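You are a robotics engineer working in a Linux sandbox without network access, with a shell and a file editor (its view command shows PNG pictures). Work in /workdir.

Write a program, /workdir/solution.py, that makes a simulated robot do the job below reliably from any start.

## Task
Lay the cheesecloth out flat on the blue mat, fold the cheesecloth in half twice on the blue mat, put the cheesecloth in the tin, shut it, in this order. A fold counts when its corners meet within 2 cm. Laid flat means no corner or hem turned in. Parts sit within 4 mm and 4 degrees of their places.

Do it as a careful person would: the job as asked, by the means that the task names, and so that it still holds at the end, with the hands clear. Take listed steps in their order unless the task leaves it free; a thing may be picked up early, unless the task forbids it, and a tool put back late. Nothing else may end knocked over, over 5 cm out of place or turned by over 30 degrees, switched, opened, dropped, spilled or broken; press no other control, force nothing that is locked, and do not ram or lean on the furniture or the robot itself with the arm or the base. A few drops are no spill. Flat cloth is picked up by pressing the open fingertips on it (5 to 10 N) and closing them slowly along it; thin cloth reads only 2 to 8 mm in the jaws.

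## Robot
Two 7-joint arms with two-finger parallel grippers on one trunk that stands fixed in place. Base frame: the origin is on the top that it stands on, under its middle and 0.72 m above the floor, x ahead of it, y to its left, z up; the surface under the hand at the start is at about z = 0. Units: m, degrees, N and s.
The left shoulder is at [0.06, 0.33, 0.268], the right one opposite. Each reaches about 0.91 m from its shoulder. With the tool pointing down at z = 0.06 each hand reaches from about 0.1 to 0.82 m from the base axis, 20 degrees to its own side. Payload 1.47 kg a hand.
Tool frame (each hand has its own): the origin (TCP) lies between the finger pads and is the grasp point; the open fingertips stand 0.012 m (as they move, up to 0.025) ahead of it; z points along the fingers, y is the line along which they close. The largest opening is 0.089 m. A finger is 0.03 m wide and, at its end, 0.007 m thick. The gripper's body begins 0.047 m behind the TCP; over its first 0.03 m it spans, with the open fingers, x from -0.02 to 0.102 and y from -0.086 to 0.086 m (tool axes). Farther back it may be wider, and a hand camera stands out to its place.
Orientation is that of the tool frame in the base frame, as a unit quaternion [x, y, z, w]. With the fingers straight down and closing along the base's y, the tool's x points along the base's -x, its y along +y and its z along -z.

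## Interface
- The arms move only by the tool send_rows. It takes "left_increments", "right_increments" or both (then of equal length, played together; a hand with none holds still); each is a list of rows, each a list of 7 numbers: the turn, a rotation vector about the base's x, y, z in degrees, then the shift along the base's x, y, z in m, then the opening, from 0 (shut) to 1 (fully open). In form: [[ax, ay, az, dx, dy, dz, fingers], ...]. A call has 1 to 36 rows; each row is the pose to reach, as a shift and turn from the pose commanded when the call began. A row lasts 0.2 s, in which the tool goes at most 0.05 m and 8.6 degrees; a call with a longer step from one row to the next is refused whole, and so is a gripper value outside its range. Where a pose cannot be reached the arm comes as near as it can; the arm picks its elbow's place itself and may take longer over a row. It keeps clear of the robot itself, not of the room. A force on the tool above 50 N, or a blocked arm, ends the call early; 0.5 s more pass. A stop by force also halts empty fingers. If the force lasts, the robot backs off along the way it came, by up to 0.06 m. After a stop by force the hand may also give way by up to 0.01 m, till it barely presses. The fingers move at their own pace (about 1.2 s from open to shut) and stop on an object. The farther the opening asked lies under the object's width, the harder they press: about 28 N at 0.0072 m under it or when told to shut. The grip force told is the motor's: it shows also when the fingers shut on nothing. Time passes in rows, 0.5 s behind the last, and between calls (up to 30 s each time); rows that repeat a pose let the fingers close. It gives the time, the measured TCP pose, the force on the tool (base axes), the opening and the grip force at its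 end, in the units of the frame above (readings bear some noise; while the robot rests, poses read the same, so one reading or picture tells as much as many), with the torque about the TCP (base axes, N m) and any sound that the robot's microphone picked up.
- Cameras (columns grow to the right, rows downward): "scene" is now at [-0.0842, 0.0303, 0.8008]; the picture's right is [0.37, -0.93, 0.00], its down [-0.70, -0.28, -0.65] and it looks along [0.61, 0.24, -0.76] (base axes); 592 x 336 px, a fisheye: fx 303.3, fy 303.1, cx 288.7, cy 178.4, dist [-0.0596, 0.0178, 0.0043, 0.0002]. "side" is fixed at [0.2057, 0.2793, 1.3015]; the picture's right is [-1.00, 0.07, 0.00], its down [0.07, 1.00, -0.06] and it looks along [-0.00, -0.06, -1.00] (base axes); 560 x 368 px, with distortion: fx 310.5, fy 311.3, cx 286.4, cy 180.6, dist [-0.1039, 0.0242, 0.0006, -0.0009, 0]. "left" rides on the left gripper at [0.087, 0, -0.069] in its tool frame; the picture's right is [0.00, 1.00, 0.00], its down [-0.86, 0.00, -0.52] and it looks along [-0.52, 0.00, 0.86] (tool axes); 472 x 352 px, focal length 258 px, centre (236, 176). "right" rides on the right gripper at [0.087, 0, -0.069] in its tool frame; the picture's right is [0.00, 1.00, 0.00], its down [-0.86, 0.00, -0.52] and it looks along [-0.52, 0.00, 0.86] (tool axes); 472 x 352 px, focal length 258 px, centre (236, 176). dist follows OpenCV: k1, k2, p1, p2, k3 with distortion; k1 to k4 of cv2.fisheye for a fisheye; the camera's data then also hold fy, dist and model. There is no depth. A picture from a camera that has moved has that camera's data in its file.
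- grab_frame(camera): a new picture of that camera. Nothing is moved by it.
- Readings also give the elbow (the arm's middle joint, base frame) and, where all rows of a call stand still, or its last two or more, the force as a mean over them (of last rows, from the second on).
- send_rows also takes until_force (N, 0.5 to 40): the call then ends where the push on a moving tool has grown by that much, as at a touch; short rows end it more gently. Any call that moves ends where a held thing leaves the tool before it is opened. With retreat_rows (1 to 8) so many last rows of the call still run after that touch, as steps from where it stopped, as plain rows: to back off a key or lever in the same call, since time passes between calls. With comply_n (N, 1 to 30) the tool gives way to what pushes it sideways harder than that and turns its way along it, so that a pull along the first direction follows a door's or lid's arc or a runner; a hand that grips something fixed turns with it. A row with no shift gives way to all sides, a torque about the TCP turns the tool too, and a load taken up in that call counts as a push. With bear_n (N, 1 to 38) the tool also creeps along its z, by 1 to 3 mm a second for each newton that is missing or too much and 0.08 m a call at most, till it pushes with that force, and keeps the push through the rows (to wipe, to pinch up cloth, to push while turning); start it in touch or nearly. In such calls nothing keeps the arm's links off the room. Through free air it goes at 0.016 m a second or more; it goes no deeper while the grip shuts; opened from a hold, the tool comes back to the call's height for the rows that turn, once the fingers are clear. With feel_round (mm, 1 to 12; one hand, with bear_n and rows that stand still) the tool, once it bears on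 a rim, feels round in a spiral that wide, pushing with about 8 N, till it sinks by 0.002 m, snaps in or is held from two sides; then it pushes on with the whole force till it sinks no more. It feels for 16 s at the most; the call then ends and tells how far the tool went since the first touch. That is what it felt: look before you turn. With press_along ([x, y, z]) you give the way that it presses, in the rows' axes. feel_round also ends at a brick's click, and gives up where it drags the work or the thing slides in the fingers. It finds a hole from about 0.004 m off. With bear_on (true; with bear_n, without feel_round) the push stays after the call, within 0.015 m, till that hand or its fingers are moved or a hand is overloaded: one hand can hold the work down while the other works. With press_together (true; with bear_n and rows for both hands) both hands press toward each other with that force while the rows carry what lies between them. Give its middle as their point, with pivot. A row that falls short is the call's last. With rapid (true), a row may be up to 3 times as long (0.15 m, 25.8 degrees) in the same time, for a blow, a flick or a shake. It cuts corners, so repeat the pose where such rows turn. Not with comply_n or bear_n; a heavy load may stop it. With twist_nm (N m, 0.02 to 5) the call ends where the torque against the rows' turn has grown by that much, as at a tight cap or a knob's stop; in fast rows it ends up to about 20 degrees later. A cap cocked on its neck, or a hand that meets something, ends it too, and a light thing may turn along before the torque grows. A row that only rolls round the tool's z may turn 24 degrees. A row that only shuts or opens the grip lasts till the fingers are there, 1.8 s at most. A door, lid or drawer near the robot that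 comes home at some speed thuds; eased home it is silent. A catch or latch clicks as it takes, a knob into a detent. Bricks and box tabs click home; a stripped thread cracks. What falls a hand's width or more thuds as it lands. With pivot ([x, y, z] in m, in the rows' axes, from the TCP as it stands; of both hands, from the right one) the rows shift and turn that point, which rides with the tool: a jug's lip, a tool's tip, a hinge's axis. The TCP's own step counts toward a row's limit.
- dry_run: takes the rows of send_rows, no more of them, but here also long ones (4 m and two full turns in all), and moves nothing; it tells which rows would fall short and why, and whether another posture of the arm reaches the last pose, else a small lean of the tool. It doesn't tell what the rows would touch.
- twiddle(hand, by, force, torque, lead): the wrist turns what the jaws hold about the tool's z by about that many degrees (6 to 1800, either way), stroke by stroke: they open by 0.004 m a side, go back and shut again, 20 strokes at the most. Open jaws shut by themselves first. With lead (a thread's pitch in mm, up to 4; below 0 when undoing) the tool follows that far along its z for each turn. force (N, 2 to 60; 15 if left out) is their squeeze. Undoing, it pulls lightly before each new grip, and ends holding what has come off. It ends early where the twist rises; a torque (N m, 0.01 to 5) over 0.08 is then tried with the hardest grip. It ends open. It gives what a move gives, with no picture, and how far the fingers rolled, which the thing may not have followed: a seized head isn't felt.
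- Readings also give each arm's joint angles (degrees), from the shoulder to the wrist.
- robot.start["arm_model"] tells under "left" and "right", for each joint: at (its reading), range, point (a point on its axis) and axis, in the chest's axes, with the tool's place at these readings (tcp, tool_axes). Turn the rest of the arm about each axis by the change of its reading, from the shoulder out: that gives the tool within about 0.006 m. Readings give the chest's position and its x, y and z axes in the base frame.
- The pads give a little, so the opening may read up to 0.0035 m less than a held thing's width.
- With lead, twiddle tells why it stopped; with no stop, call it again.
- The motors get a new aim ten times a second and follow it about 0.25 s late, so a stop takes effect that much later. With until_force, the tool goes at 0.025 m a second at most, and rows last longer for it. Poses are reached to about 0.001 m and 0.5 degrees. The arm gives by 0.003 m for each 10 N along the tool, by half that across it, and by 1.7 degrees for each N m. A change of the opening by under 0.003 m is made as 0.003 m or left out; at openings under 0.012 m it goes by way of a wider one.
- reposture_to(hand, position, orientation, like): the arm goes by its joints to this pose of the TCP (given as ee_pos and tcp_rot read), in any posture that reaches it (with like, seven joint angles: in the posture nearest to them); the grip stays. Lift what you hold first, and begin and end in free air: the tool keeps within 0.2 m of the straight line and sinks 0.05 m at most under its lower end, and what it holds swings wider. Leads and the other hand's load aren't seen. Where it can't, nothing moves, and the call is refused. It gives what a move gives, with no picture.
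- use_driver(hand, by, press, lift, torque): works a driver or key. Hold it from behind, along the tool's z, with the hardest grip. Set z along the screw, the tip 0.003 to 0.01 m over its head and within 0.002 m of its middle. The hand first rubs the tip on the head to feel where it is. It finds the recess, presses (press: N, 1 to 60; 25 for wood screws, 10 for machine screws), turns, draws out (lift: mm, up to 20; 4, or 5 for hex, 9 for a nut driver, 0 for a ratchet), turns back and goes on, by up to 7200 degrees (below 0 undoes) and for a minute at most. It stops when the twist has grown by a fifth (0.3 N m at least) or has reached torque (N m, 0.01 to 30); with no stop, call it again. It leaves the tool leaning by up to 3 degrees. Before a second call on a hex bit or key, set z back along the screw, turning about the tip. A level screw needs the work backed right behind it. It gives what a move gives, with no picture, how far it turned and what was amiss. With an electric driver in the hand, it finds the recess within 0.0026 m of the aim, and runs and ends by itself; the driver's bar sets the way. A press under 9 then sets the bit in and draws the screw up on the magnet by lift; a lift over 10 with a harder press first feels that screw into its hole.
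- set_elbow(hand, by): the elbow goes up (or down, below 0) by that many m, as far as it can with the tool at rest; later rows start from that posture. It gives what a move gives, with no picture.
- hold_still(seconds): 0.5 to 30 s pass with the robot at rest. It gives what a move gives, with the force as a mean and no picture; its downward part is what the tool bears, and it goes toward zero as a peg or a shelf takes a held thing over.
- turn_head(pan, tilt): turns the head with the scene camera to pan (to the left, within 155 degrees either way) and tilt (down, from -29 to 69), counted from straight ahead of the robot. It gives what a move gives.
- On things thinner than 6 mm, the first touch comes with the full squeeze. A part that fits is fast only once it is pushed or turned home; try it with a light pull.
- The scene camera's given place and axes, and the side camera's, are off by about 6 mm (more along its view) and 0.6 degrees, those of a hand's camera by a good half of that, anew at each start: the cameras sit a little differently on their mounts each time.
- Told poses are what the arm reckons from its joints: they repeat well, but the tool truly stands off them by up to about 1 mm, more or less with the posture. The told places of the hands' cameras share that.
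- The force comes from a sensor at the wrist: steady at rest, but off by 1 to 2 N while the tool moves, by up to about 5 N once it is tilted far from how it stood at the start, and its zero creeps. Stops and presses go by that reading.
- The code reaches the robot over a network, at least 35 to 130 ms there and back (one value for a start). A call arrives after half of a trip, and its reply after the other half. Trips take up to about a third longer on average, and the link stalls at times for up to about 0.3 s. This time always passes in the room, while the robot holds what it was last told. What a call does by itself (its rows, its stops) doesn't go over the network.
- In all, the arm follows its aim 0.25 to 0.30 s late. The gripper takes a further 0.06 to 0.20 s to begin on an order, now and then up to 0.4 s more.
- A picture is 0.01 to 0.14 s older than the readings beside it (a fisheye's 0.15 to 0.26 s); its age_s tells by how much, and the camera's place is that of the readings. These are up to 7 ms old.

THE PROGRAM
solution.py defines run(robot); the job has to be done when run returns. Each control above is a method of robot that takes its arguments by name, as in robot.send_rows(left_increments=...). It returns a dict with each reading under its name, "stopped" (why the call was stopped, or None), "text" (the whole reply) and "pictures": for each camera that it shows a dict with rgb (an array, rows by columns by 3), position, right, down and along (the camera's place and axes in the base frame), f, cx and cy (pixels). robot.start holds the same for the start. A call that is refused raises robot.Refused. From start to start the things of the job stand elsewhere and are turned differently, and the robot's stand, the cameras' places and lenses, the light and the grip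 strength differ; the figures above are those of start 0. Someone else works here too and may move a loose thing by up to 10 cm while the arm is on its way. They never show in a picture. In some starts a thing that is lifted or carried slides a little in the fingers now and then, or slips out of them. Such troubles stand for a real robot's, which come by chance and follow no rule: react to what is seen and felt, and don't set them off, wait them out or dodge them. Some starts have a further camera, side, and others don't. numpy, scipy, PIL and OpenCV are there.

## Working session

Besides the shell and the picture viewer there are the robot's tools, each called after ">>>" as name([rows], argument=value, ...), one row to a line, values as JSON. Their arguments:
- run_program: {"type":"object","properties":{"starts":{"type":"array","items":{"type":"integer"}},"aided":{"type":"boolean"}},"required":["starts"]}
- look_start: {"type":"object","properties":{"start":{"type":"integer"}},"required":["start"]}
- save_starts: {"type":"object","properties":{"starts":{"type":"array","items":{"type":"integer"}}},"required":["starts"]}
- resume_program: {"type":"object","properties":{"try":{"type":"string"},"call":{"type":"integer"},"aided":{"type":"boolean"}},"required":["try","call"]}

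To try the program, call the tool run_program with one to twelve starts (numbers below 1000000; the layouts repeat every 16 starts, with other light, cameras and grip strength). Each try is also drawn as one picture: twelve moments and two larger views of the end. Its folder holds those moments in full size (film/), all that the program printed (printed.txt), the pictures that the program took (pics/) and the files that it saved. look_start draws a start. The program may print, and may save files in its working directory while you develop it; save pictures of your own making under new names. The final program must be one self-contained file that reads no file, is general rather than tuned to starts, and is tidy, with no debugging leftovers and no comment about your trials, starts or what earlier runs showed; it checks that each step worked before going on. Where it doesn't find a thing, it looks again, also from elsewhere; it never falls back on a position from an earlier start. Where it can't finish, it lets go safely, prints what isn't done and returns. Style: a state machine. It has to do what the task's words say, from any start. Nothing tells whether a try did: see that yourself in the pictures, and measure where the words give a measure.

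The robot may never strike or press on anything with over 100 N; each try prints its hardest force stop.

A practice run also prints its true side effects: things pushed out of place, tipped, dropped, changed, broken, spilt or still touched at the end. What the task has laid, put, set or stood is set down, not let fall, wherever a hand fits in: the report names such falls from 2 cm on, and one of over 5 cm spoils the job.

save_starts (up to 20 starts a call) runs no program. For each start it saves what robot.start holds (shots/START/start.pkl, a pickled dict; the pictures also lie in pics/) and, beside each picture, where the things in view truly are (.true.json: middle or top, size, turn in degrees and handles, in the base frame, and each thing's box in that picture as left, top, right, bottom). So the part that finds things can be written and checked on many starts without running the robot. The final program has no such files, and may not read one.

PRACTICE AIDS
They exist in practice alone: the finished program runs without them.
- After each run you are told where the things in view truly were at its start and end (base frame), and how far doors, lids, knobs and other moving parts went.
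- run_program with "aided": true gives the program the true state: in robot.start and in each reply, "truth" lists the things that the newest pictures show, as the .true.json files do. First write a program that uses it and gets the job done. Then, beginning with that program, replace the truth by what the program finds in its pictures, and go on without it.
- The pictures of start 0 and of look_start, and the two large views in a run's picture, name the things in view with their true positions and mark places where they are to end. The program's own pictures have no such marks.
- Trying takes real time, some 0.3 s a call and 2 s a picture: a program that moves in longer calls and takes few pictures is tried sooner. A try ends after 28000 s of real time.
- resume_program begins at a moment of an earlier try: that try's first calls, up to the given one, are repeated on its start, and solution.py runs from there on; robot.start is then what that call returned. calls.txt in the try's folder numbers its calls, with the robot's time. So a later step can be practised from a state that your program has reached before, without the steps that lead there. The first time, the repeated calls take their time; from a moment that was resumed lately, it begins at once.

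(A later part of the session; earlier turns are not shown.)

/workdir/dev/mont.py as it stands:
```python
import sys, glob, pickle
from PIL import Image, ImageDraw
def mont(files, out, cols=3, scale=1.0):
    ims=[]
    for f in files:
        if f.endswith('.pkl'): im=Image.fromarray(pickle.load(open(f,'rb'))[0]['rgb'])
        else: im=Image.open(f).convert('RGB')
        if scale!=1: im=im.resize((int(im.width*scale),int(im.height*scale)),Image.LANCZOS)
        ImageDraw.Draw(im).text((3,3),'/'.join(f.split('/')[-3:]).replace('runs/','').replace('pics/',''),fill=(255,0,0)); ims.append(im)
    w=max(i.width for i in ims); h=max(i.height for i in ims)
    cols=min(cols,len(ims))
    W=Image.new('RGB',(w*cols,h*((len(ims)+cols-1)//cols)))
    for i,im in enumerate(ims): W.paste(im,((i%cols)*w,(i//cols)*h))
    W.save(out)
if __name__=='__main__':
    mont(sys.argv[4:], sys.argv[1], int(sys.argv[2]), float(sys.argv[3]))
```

>>> resume_program(try="021_start116", call=74, aided=true)

```text
start 116: the program ran to its end; ended at 196 s after 25 calls; force stops 0; side effects: none; picture: runs/028_start116/film.png
truly, at the start (base frame, m): cheesecloth middle [0.307, -0.13, 0.018], its own corners [[0.217, -0.14, 0.001], [0.213, -0.053, 0.001], [0.297, -0.019, 0.001], [0.443, -0.204, 0.001]], 36% lying open; blue mat top [0.325, 0.25, 0.003], turned 90.0 degrees; tin top [0.402, 0.59, 0.004], turned 90.0 degrees; tin lid middle [-0.012, 0.582, 0.02], turned 94.0 degrees; tin middle [0.402, 0.59, 0.025], turned 90.0 degrees
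truly, at the end (base frame, m): cheesecloth middle [0.394, 0.307, 0.008], its own corners [[0.464, 0.371, 0.004], [0.47, 0.367, 0.005], [0.467, 0.374, 0.019], [0.462, 0.36, 0.02]], 26% lying open; blue mat top [0.325, 0.25, 0.003], turned 90.0 degrees; tin top [0.402, 0.59, 0.004], turned 90.0 degrees; tin lid middle [-0.012, 0.582, 0.02], turned 94.0 degrees; tin middle [0.402, 0.59, 0.025], turned 90.0 degrees
['x'] 100
```

>>> resume_program(try="021_start116", call=74, aided=true)

```text
start 116: the program ran to its end; ended at 195 s after 25 calls; force stops 0; side effects: none; picture: runs/029_start116/film.png
truly, at the start (base frame, m): cheesecloth middle [0.307, -0.13, 0.018], its own corners [[0.217, -0.14, 0.001], [0.213, -0.053, 0.001], [0.297, -0.019, 0.001], [0.443, -0.204, 0.001]], 36% lying open; blue mat top [0.325, 0.25, 0.003], turned 90.0 degrees; tin top [0.402, 0.59, 0.004], turned 90.0 degrees; tin lid middle [-0.012, 0.582, 0.02], turned 94.0 degrees; tin middle [0.402, 0.59, 0.025], turned 90.0 degrees
truly, at the end (base frame, m): cheesecloth middle [0.406, 0.355, 0.009], its own corners [[0.445, 0.444, 0.004], [0.452, 0.443, 0.004], [0.456, 0.427, 0.007], [0.448, 0.419, 0.035]], 25% lying open; blue mat top [0.325, 0.25, 0.003], turned 90.0 degrees; tin top [0.402, 0.59, 0.004], turned 90.0 degrees; tin lid middle [-0.012, 0.582, 0.02], turned 94.0 degrees; tin middle [0.402, 0.59, 0.025], turned 90.0 degrees
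['x'] 97
```

```bash
cd /workdir/dev; for d in $(ls -d ../runs/* | tail -3); do grep -E "RES|Error|Setback" $d/log.txt; done; python3 mont.py /tmp/m1.png 4 0.8 $(for d in $(ls -d ../runs/* | tail -3); do ls $d/p*.pkl | grep -E "open|sweep-20|up|x_left" | tail -4; done)
```

```text
RES 0.04 3.5
RES peek hand [0.447 0.174 0.052] [0.463 0.378 0.004] [[7, -4, 1], [0, -206, 51], [-7, -207, 45]] 0.0055 0.0043 -0.6 [0.01, -0.04, -0.01]
RES over hand [0.45  0.292 0.069] [0.463 0.378 0.004] [[7, -4, 1], [2, -87, 68], [-5, -89, 63]] 0.0055 0.0043 0.1 [0.05, -0.04, 0.0]
RES land hand [0.45  0.338 0.016] [0.463 0.378 0.004] [[6, -3, 2], [3, -42, 15], [-4, -43, 9]] 0.0055 0.0043 4.0 [0.01, -0.04, 0.0]
RES open hand [0.448 0.356 0.013] [0.463 0.379 0.004] [[6, -3, 1], [1, -6, 18], [-4, -18, 20]] 0.0406 0.0398 -0.2 [0.0, -0.07, -0.01]
RES sweep-20 hand [0.45  0.382 0.013] [0.463 0.379 0.004] [[6, -3, 1], [1, -5, 17], [-4, -9, 16]] 0.0406 0.0398 -0.1 [-0.01, -0.08, -0.01]
RES sweep-5 hand [0.449 0.397 0.014] [0.463 0.379 0.004] [[7, -3, 1], [1, 4, 8], [-5, -3, 7]] 0.0406 0.0398 -0.1 [-0.02, -0.03, 0.0]
RES sweep12 hand [0.449 0.414 0.013] [0.463 0.379 0.004] [[7, -3, 1], [1, 1, 13], [-4, -8, 16]] 0.0406 0.0398 -0.2 [-0.01, -0.03, 0.0]
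RES up hand [0.45  0.402 0.061] [0.463 0.379 0.004] [[7, -3, 1], [1, 0, 14], [-4, -8, 16]] 0.0406 0.0398 -0.4 [0.02, -0.08, 0.0]
RES end hand [0.425 0.312 0.185] [0.463 0.379 0.004] [[7, -3, 1], [1, 0, 14], [-4, -8, 16]] 0.0889 0.0889 0.1 [-0.04, -0.04, 0.0]
RES 0.05 3
RES peek hand [0.448 0.183 0.053] [0.463 0.375 0.004] [[6, -4, 1], [0, -192, 57], [-9, -192, 49]] 0.0031 0.0043 -0.2 [0.0, -0.04, 0.0]
RES over hand [0.449 0.282 0.07 ] [0.463 0.375 0.004] [[6, -4, 1], [2, -92, 74], [-8, -94, 66]] 0.0031 0.0043 -0.1 [0.03, -0.02, 0.0]
RES land hand [0.449 0.328 0.014] [0.464 0.37  0.004] [[6, -4, 1], [1, -43, 18], [-8, -43, 10]] 0.0031 0.0043 1.3 [-0.03, 0.01, 0.0]
RES open hand [0.449 0.348 0.016] [0.464 0.371 0.004] [[6, -4, 0], [2, -8, 18], [-7, -23, 20]] 0.0398 0.0402 -0.1 [0.04, -0.06, -0.01]
RES sweep-20 hand [0.449 0.382 0.013] [0.464 0.371 0.004] [[6, -4, 1], [3, 3, 15], [-6, -5, 7]] 0.0398 0.0402 -0.1 [0.0, -0.05, -0.01]
RES sweep-5 hand [0.449 0.397 0.014] [0.464 0.371 0.004] [[6, -4, 0], [3, 8, 8], [-3, -10, 15]] 0.0398 0.0402 -0.3 [-0.02, -0.02, -0.01]
RES sweep12 hand [0.45  0.413 0.014] [0.464 0.371 0.004] [[6, -4, 1], [3, 4, 14], [-2, -10, 16]] 0.0398 0.0402 -0.1 [0.0, -0.05, -0.01]
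RES up hand [0.449 0.401 0.06 ] [0.464 0.371 0.004] [[6, -4, 1], [3, 3, 15], [-2, -11, 16]] 0.0398 0.0402 -0.2 [-0.03, -0.05, -0.01]
RES end hand [0.424 0.313 0.185] [0.464 0.371 0.004] [[6, -4, 1], [3, 3, 15], [-2, -11, 16]] 0.0889 0.0889 -0.1 [-0.03, -0.06, -0.01]
RES 0.06 2.6
RES peek hand [0.448 0.192 0.052] [0.463 0.378 0.004] [[7, -3, 1], [0, -189, 64], [-6, -189, 52]] 0.009 0.0039 -0.1 [0.03, -0.04, 0.0]
RES over hand [0.449 0.272 0.07 ] [0.463 0.378 0.004] [[7, -3, 1], [0, -105, 83], [-5, -108, 70]] 0.0086 0.0039 -0.1 [0.01, -0.03, 0.01]
RES land hand [0.449 0.317 0.015] [0.464 0.379 0.004] [[6, -4, 1], [-1, -65, 27], [-6, -65, 14]] 0.0082 0.0039 0.3 [-0.06, -0.04, 0.01]
RES open hand [0.45  0.338 0.015] [0.463 0.379 0.004] [[7, -3, 1], [3, -48, 22], [-6, -57, 21]] 0.0406 0.0402 0.1 [0.0, -0.05, -0.01]
RES sweep-20 hand [0.449 0.382 0.014] [0.452 0.412 0.004] [[7, -2, 0], [7, -18, 4], [1, -47, 31]] 0.0406 0.0402 -0.2 [0.02, -0.05, -0.01]
RES sweep-5 hand [0.449 0.396 0.013] [0.447 0.427 0.004] [[8, -1, 0], [10, -17, 4], [7, -46, 31]] 0.0406 0.0402 -0.2 [-0.01, -0.1, 0.0]
RES sweep12 hand [0.449 0.414 0.014] [0.445 0.444 0.004] [[7, -1, 0], [10, -16, 4], [9, -45, 32]] 0.0406 0.0402 -0.1 [-0.06, -0.07, 0.0]
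RES up hand [0.449 0.401 0.06 ] [0.445 0.444 0.004] [[7, -1, 0], [11, -17, 3], [3, -25, 31]] 0.0406 0.0402 -0.1 [-0.01, -0.08, 0.0]
RES end hand [0.424 0.312 0.185] [0.445 0.444 0.004] [[7, -1, 0], [11, -17, 3], [3, -25, 31]] 0.0889 0.0885 -0.3 [-0.01, -0.05, -0.02]
```

View /tmp/m1.png

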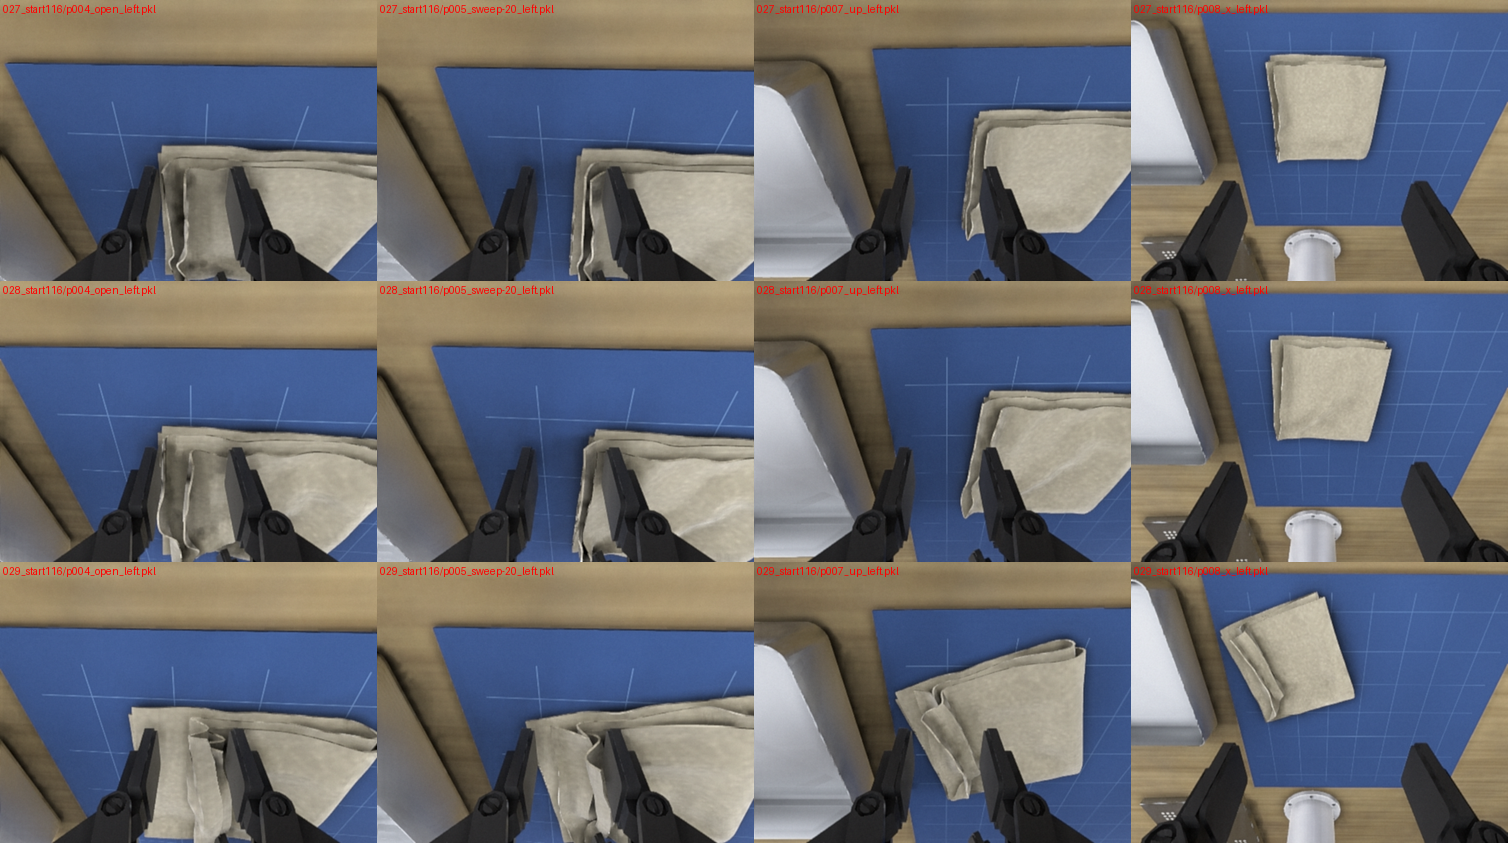

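```bash
cd /workdir; ls; wc -l src/*.py; cat build.sh
```

```text
build.sh
dev
pics
runs
shots
solution.py
src
src_011
src_018
src_020
start0
   154 src/a_geo.py
   197 src/b_body.py
   420 src/c_see.py
   609 src/d_job.py
    67 src/x1.py
   110 src/x2.py
    95 src/x3.py
     6 src/x4.py
    47 src/x5.py
    30 src/x6.py
     6 src/x7.py
    41 src/x8.py
    42 src/x9.py
    71 src/z_dev.py
    18 src/z_resume.py
  1913 total
cat src/a_geo.py src/b_body.py src/c_see.py src/d_job.py src/z_dev.py src/$1.py > solution.py
```

```bash
cd /workdir; cat src/a_geo.py src/b_body.py
```

```text
"""Lays a cheesecloth flat on the mat, folds it twice, puts it in the tin and shuts the tin."""
import math
from dataclasses import dataclass, replace

import cv2
import numpy as np
from scipy import ndimage, optimize
from scipy.spatial.transform import Rotation

HANDS = ('left', 'right')
OTHER = {'left': 'right', 'right': 'left'}
SHOULDER = {'left': np.array([0.06, 0.33]), 'right': np.array([0.06, -0.33])}
JAW = 0.0887                                # widest opening
TIPS = 0.025                                # from the TCP to the shut fingertips
EYE = np.array([0.087, 0.0, -0.069])        # the hand camera in the tool frame
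MOUNT_PLAY = np.array([0.003, 0.003, 0.004, 0.006, 0.006, 0.006])     # how far off its mount may be, m and rad
HAND_BALLS = np.array([[0, -0.035, -0.06, 0.033], [0, 0.035, -0.06, 0.033], [0, 0, -0.11, 0.045], [0.075, 0, -0.08, 0.033],
                       [0.045, 0, -0.12, 0.025], [0, 0, -0.17, 0.043], [0, 0, -0.24, 0.048]])      # x, y, z, radius
UP = np.array([0.0, 0.0, 1.0])
FINGERS_DOWN = Rotation.from_quat([0, 1, 0, 0])

MAT_TOP = 0.003
CLOTH_SIDE = 0.298
TIN_SIDE, TIN_RIM = 0.216, 0.05
LID_SIDE, LID_TOP, LID_SHUT = 0.224, 0.019, 0.056       # its top on the table and on the tin


class Setback(Exception):
    """A step did not go as planned; the job looks again and goes on from what it sees."""


# ---------------------------------------------------------------- geometry

def unit(degrees):
    return np.array([math.cos(math.radians(degrees)), math.sin(math.radians(degrees))])


def heading(v):
    return math.degrees(math.atan2(v[1], v[0]))


def wrap(degrees, period=360):
    return (degrees + period / 2) % period - period / 2


def length(v):
    return float(np.linalg.norm(v))


def direction(v):
    return v / length(v)


def cross(a, b):
    return a[..., 0] * b[..., 1] - a[..., 1] * b[..., 0]


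def azimuth(hand, point):
    return heading(np.asarray(point)[:2] - SHOULDER[hand])


def relief(hand, point, way=None):
    """The lean that eases the arm: fingertips inward at a point near the shoulder, outward at a far one.
    With way, the lean keeps to that line."""
    outward = unit(azimuth(hand, point))
    if way is not None:
        outward = way * math.copysign(1, way @ outward)
    return outward if length(np.asarray(point)[:2] - SHOULDER[hand]) > 0.45 else -outward


def wrist_yaw(hand, point, yaw):
    """The same yaw, counted within the range that the wrist has at that point."""
    middle = azimuth(hand, point) - 180
    return middle + wrap(yaw - middle)


class Pose:
    """A tool pose. The jaws close along yaw + 90 and the camera stands toward yaw + 180.
    lean is a level vector that says where the fingertips point; its length is in degrees."""

    def __init__(self, pos, yaw, lean=(0, 0)):
        self.pos, self.yaw, self.lean = np.array(pos, float), float(yaw), np.array(lean, float)
        self.rot = Rotation.from_rotvec([self.lean[1], -self.lean[0], 0], degrees=True) \
            * Rotation.from_euler('z', self.yaw, degrees=True) * FINGERS_DOWN

    @classmethod
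    def placing(cls, tool_point, place, yaw, lean=(0, 0)):
        """The pose that brings a point of the tool to a place."""
        pose = cls(place, yaw, lean)
        return pose.moved(-pose.rot.apply(tool_point))

    @classmethod
    def tips_at(cls, place, yaw, lean=(0, 0)):
        return cls.placing([0, 0, TIPS], place, yaw, lean)

    @property
    def tips(self):
        return self.pos + self.rot.apply([0, 0, TIPS])

    def moved(self, shift):
        return Pose(self.pos + shift, self.yaw, self.lean)

    def toward(self, other, share):
        return Pose(self.pos + (other.pos - self.pos) * share, self.yaw + (other.yaw - self.yaw) * share,
                    self.lean + (other.lean - self.lean) * share)

    def angle_to(self, other):
        return math.degrees((other.rot * self.rot.inv()).magnitude())

    def room_to(self, other):
        """The space between two hands at these poses."""
        mine, theirs = (pose.pos + pose.rot.apply(HAND_BALLS[:, :3]) for pose in (self, other))
        return (np.linalg.norm(mine[:, None] - theirs, axis=2) - HAND_BALLS[:, 3:] - HAND_BALLS[:, 3]).min()


class ArmModel:
    """Foresees the joint angles and the elbow's place, which the robot picks by itself."""

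    def __init__(self, hand, model, chest):
        self.hand, self.zero = hand, np.radians(model['at'])
        self.points, self.tcp = np.array(model['point']) + chest, np.array(model['tcp']) + chest
        self.axes = np.array([direction(np.array(axis)) for axis in model['axis']])
        self.tool = np.array(model['tool_axes']).T

    def forward(self, joints):
        """The TCP, the tool's axes, and a point on and the axis of each joint."""
        turn, shift, points, axes = np.eye(3), np.zeros(3), [], []
        for point, axis, angle in zip(self.points, self.axes, joints - self.zero):
            points.append(turn @ point + shift)
            axes.append(turn @ axis)
            step = cv2.Rodrigues(axis * angle)[0]
            turn, shift = turn @ step, shift + turn @ (point - step @ point)
        return turn @ self.tcp + shift, turn @ self.tool, np.array(points), np.array(axes)

    def solve(self, joints, pose, steps, movable=1.0):
        """The joints (degrees) that reach the pose with the least change, the elbow, and what error is left."""
        joints, goal = np.radians(joints), pose.rot.as_matrix()
        for _ in range(steps):
            tcp, tool, points, axes = self.forward(joints)
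            error = np.r_[pose.pos - tcp, 0.3 * cv2.Rodrigues(goal @ tool.T)[0].ravel()]
            if length(error) < 5e-4:
                break
            jacobian = np.vstack([np.cross(axes, tcp - points).T, 0.3 * axes.T]) * movable
            change = jacobian.T @ np.linalg.solve(jacobian @ jacobian.T + 1e-5 * np.eye(6), error)
            joints = joints + change / max(1, length(change) / 0.6)
        return np.degrees(joints), points[3], length(error)

    def upright(self, pose):
        """The posture for a pose that has the elbow straight above the line from shoulder to wrist."""
        side = -1 if self.hand == 'left' else 1
        bearing = azimuth(self.hand, pose.pos - pose.rot.apply([0, 0, 0.25]))
        guess = [side * bearing, 0, 0, 120, 0, 60, -side * (pose.yaw - bearing + 180)]
        return self.solve(guess, pose, 14, np.array([1, 1, 0, 1, 1, 1, 1]))


# ---------------------------------------------------------------- the arms

class Body:
    """Moves the arms. It keeps them from stretching fully, winding up, or backing an elbow into the room."""
    ROW = 0.2

    def __init__(self, robot):
        self.robot, self.now = robot, dict(robot.start)
        chest = np.array(robot.start['chest position'])
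        self.model = {h: ArmModel(h, robot.start['arm_model'][h], chest) for h in HANDS}
        self.grip = {h: min(1.0, self.gap(h) / JAW) for h in HANDS}
        self.elbow_limit = -0.05

    def gap(self, hand):
        return self.now[hand + '_finger_gap']

    def joints(self, hand):
        return self.now[hand + '_joint angles']

    def pose(self, hand):
        pos, rot = np.array(self.now[hand + '_ee_pos']), Rotation.from_quat(self.now[hand + '_tcp_rot'])
        z = rot.apply([0, 0, 1])
        lean = unit(heading(z)) * math.degrees(math.atan2(length(z[:2]), -z[2]))
        yaw = heading((Rotation.from_rotvec([-lean[1], lean[0], 0], degrees=True) * rot).apply([-1, 0, 0]))
        wound = azimuth(hand, pos) - 180 + self.joints(hand)[6] * (1 if hand == 'left' else -1)
        return Pose(pos, wound + wrap(yaw - wound), lean)

    def call(self, control, **arguments):
        try:
            reply = getattr(self.robot, control)(**arguments)
        except self.robot.Refused as refusal:
            raise Setback(f'{control} was refused: {refusal}') from None
        self.now.update(reply)
        return reply

    def picture(self, camera):
        return self.call('grab_frame', camera=camera)['pictures'][camera]

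    def sound(self, posture, spare=0.0):
        """Whether a posture keeps within the limits; spare (0 to 1) asks for room beyond them."""
        joints, elbow, error = posture
        return (error < 0.004 and 20 + 30 * spare < joints[3] < 178 - 8 * spare and abs(joints[6]) < 174 - 4 * spare
                and elbow[0] > max(self.elbow_limit + 0.04, -0.04) * spare + self.elbow_limit * (1 - spare))

    def easy(self, hand, pose, spare=1.0):
        return (pose.pos + pose.rot.apply(EYE))[0] > self.elbow_limit and self.sound(self.model[hand].upright(pose), spare)

    def eased(self, hand, place, yaw, way=None, lean=(0, 0), spare=1.0):
        """The fingertips at a place, the tool leaning no more than the arm needs: along way, or else radially."""
        for more in range(0, 50, 5):
            pose = Pose.tips_at(place, yaw, lean + more * relief(hand, place, way))
            if self.easy(hand, pose, spare):
                return pose
        raise Setback(f'the {hand} hand does not reach {np.round(place, 2)}')

    def route(self, goals, speed, turn):
        """Rows for each hand through its poses; the hands pass their poses together."""
        goals = {h: g if isinstance(g, list) else [g] for h, g in goals.items()}
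        last, rows = {h: self.pose(h) for h in goals}, {h: [] for h in goals}
        for i in range(max(map(len, goals.values()))):
            ahead = {h: g[min(i, len(g) - 1)] for h, g in goals.items()}
            seconds = max(max(length(ahead[h].pos - last[h].pos) / speed,
                              math.hypot(ahead[h].yaw - last[h].yaw, length(ahead[h].lean - last[h].lean)) / turn)
                          for h in goals)
            count = max(1, math.ceil(seconds / self.ROW - 0.01))
            for h in goals:
                rows[h] += [last[h].toward(ahead[h], k / count) for k in range(1, count + 1)]
            last = ahead
        return rows

    def passable(self, hand, rows):
        joints = self.joints(hand)
        for pose in rows:
            posture = self.model[hand].solve(joints, pose, 4)
            joints = posture[0]
            if not self.sound(posture):
                return False
        return True

    def apart(self, rows):
        """Whether the hands keep clear of each other."""
        here = {hand: self.pose(hand) for hand in HANDS}
        count = len(next(iter(rows.values())))
        least = min(0.025, here['left'].room_to(here['right']) - 0.002)
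        return all(left.room_to(right) > least for left, right in zip(*(rows.get(h, [here[h]] * count) for h in HANDS)))

    def relieved(self, hand, rows):
        """The same path of the fingertips, the tool leaning by as much more as the arm needs to pass."""
        rise = np.minimum(1, 3 * np.arange(1, len(rows) + 1) / len(rows))
        for more in range(0, 35, 5):
            for shares in (np.minimum(rise, np.r_[rise[-2::-1], 0]), rise):
                leaning = [Pose.tips_at(pose.tips, pose.yaw, pose.lean + more * share * relief(hand, pose.tips))
                           for pose, share in zip(rows, shares)]
                if self.passable(hand, leaning):
                    return leaning
        return rows

    def play(self, rows, grips=None, **options):
        """Sends the rows, in as many calls as it takes. grips gives each hand's opening, one for all rows or one each."""
        count = len(next(iter(rows.values())))
        grips = {h: np.broadcast_to((grips or {}).get(h, self.grip[h]), count) for h in rows}
        done = 0
        while done < count:
            starts = {h: self.pose(h) for h in rows}
            end = min(count, done + 36)
            end = next((i for i in range(done + 1, end) if any(abs(rows[h][i].yaw - starts[h].yaw) > 150 for h in rows)), end)
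            increments = {h + '_increments': [[*(pose.rot * starts[h].rot.inv()).as_rotvec(degrees=True).tolist(),
                                               *(pose.pos - starts[h].pos).tolist(), float(grip)]
                                              for pose, grip in zip(rows[h][done:end], grips[h][done:end])] for h in rows}
            self.grip.update({h: float(grips[h][end - 1]) for h in rows})
            reply = self.call('send_rows', **increments, **options)
            if reply['stopped']:
                break
            done = end
        return reply

    def move(self, goals, speed=0.22, turn=38, grips=None, wait=0, may_lean=False, **options):
        """Moves the hands along straight lines. With a stop asked for in options, tells whether that stop came."""
        rows = self.route(goals, speed, turn)
        if may_lean:
            rows = self.route({h: self.relieved(h, poses) for h, poses in rows.items()}, min(0.24, 1.5 * speed), turn)
        for hand, poses in rows.items():
            if not self.passable(hand, poses):
                raise Setback(f'the {hand} arm cannot go straight to {poses[-1].pos.round(2)}')
            poses += poses[-1:] * wait
        if not self.apart(rows):
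            raise Setback('the hands would come too near each other')
        stopped = self.play(rows, grips, **options)['stopped']
        if stopped and not options:
            raise Setback(stopped)
        for hand, poses in rows.items():
            if not options and length(poses[-1].pos - self.pose(hand).pos) > 0.015:
                raise Setback(f'the {hand} hand fell short of {poses[-1].pos.round(2)}')
        return bool(stopped)

    def direct(self, hand, poses):
        """Whether the hand had best go through the poses in straight lines, rather than take a new posture."""
        here, rows = self.pose(hand), self.route({hand: poses}, 0.22, 38)
        return (length(poses[0].pos - here.pos) < 0.35 and abs(poses[0].yaw - here.yaw) < 65 and abs(self.joints(hand)[2]) < 25
                and self.passable(hand, rows[hand]) and self.apart(rows))

    def reposture(self, hand, pose):
        posture = self.model[hand].upright(pose)
        if not self.sound(posture):
            raise Setback(f'the {hand} hand does not reach {pose.pos.round(2)}')
        self.call('reposture_to', hand=hand, position=pose.pos.tolist(), orientation=pose.rot.as_quat().tolist(),
                  like=posture[0].tolist())

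    def go(self, hand, pose):
        """Takes an empty hand to a pose, from free air to free air, and opens it."""
        if self.direct(hand, [pose]):
            self.move({hand: pose}, grips={hand: 1.0})
            return
        self.reposture(hand, pose)
        if self.grip[hand] < 0.95:
            self.set_grips({hand: 1.0})

    def hover(self, poses, opening, height=0.05):
        """Brings empty hands to that height over their poses."""
        for hand, pose in poses.items():
            if not self.direct(hand, [pose.moved(height * UP), pose]):
                self.reposture(hand, self.eased(hand, pose.tips + (height + 0.04) * UP, pose.yaw))
        self.move({h: pose.moved(height * UP) for h, pose in poses.items()}, grips=dict.fromkeys(poses, opening))

    def withdraw(self, hands):
        """Lifts open hands clear, and away from their own arm's foot where they are close to it."""
        goals = {}
        for hand in hands:
            here = self.pose(hand)
            away = np.r_[unit(azimuth(hand, here.tips)), 0] * max(0, 0.16 - length(here.tips[:2] - SHOULDER[hand]))
            goals[hand] = [here.moved(0.035 * UP + 0.3 * away), self.eased(hand, here.tips + 0.09 * UP + away, here.yaw)]
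        self.move(goals, may_lean=True)

    def park(self, hand):
        pose = Pose.tips_at([0.38, 0.56, 0.2], -150) if hand == 'left' else Pose.tips_at([0.40, -0.42, 0.2], -180)
        if length(pose.pos - self.pose(hand).pos) > 0.02:
            self.go(hand, pose)

    def set_grips(self, grips):
        self.call('send_rows', **{h + '_increments': [[0] * 6 + [grip]] for h, grip in grips.items()})
        self.grip.update(grips)

    def view_pose(self, hand, point, height, yaws=None):
        """An easy pose from which the hand's camera, that high up, has the point in the part of its picture above the fingers."""
        here, options = self.pose(hand), []
        for yaw in yaws if yaws is not None else [here.yaw, *range(-360, 0, 45)]:
            yaw = wrist_yaw(hand, point, yaw)
            for lean in (15, 0, 30, -15):
                eye = np.r_[point[:2] - unit(yaw) * height * math.tan(math.radians(22 - lean)), height]
                pose = Pose.placing(EYE, eye, yaw, -unit(yaw) * lean)
                options.append((abs(yaw - here.yaw) + 3 * abs(lean - 12) + 200 * length(pose.pos - here.pos), pose))
        for _, pose in sorted(options, key=lambda option: option[0]):
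            if self.easy(hand, pose):
                return pose
        raise Setback(f'the {hand} camera cannot be brought over {np.round(point, 2)}')
```

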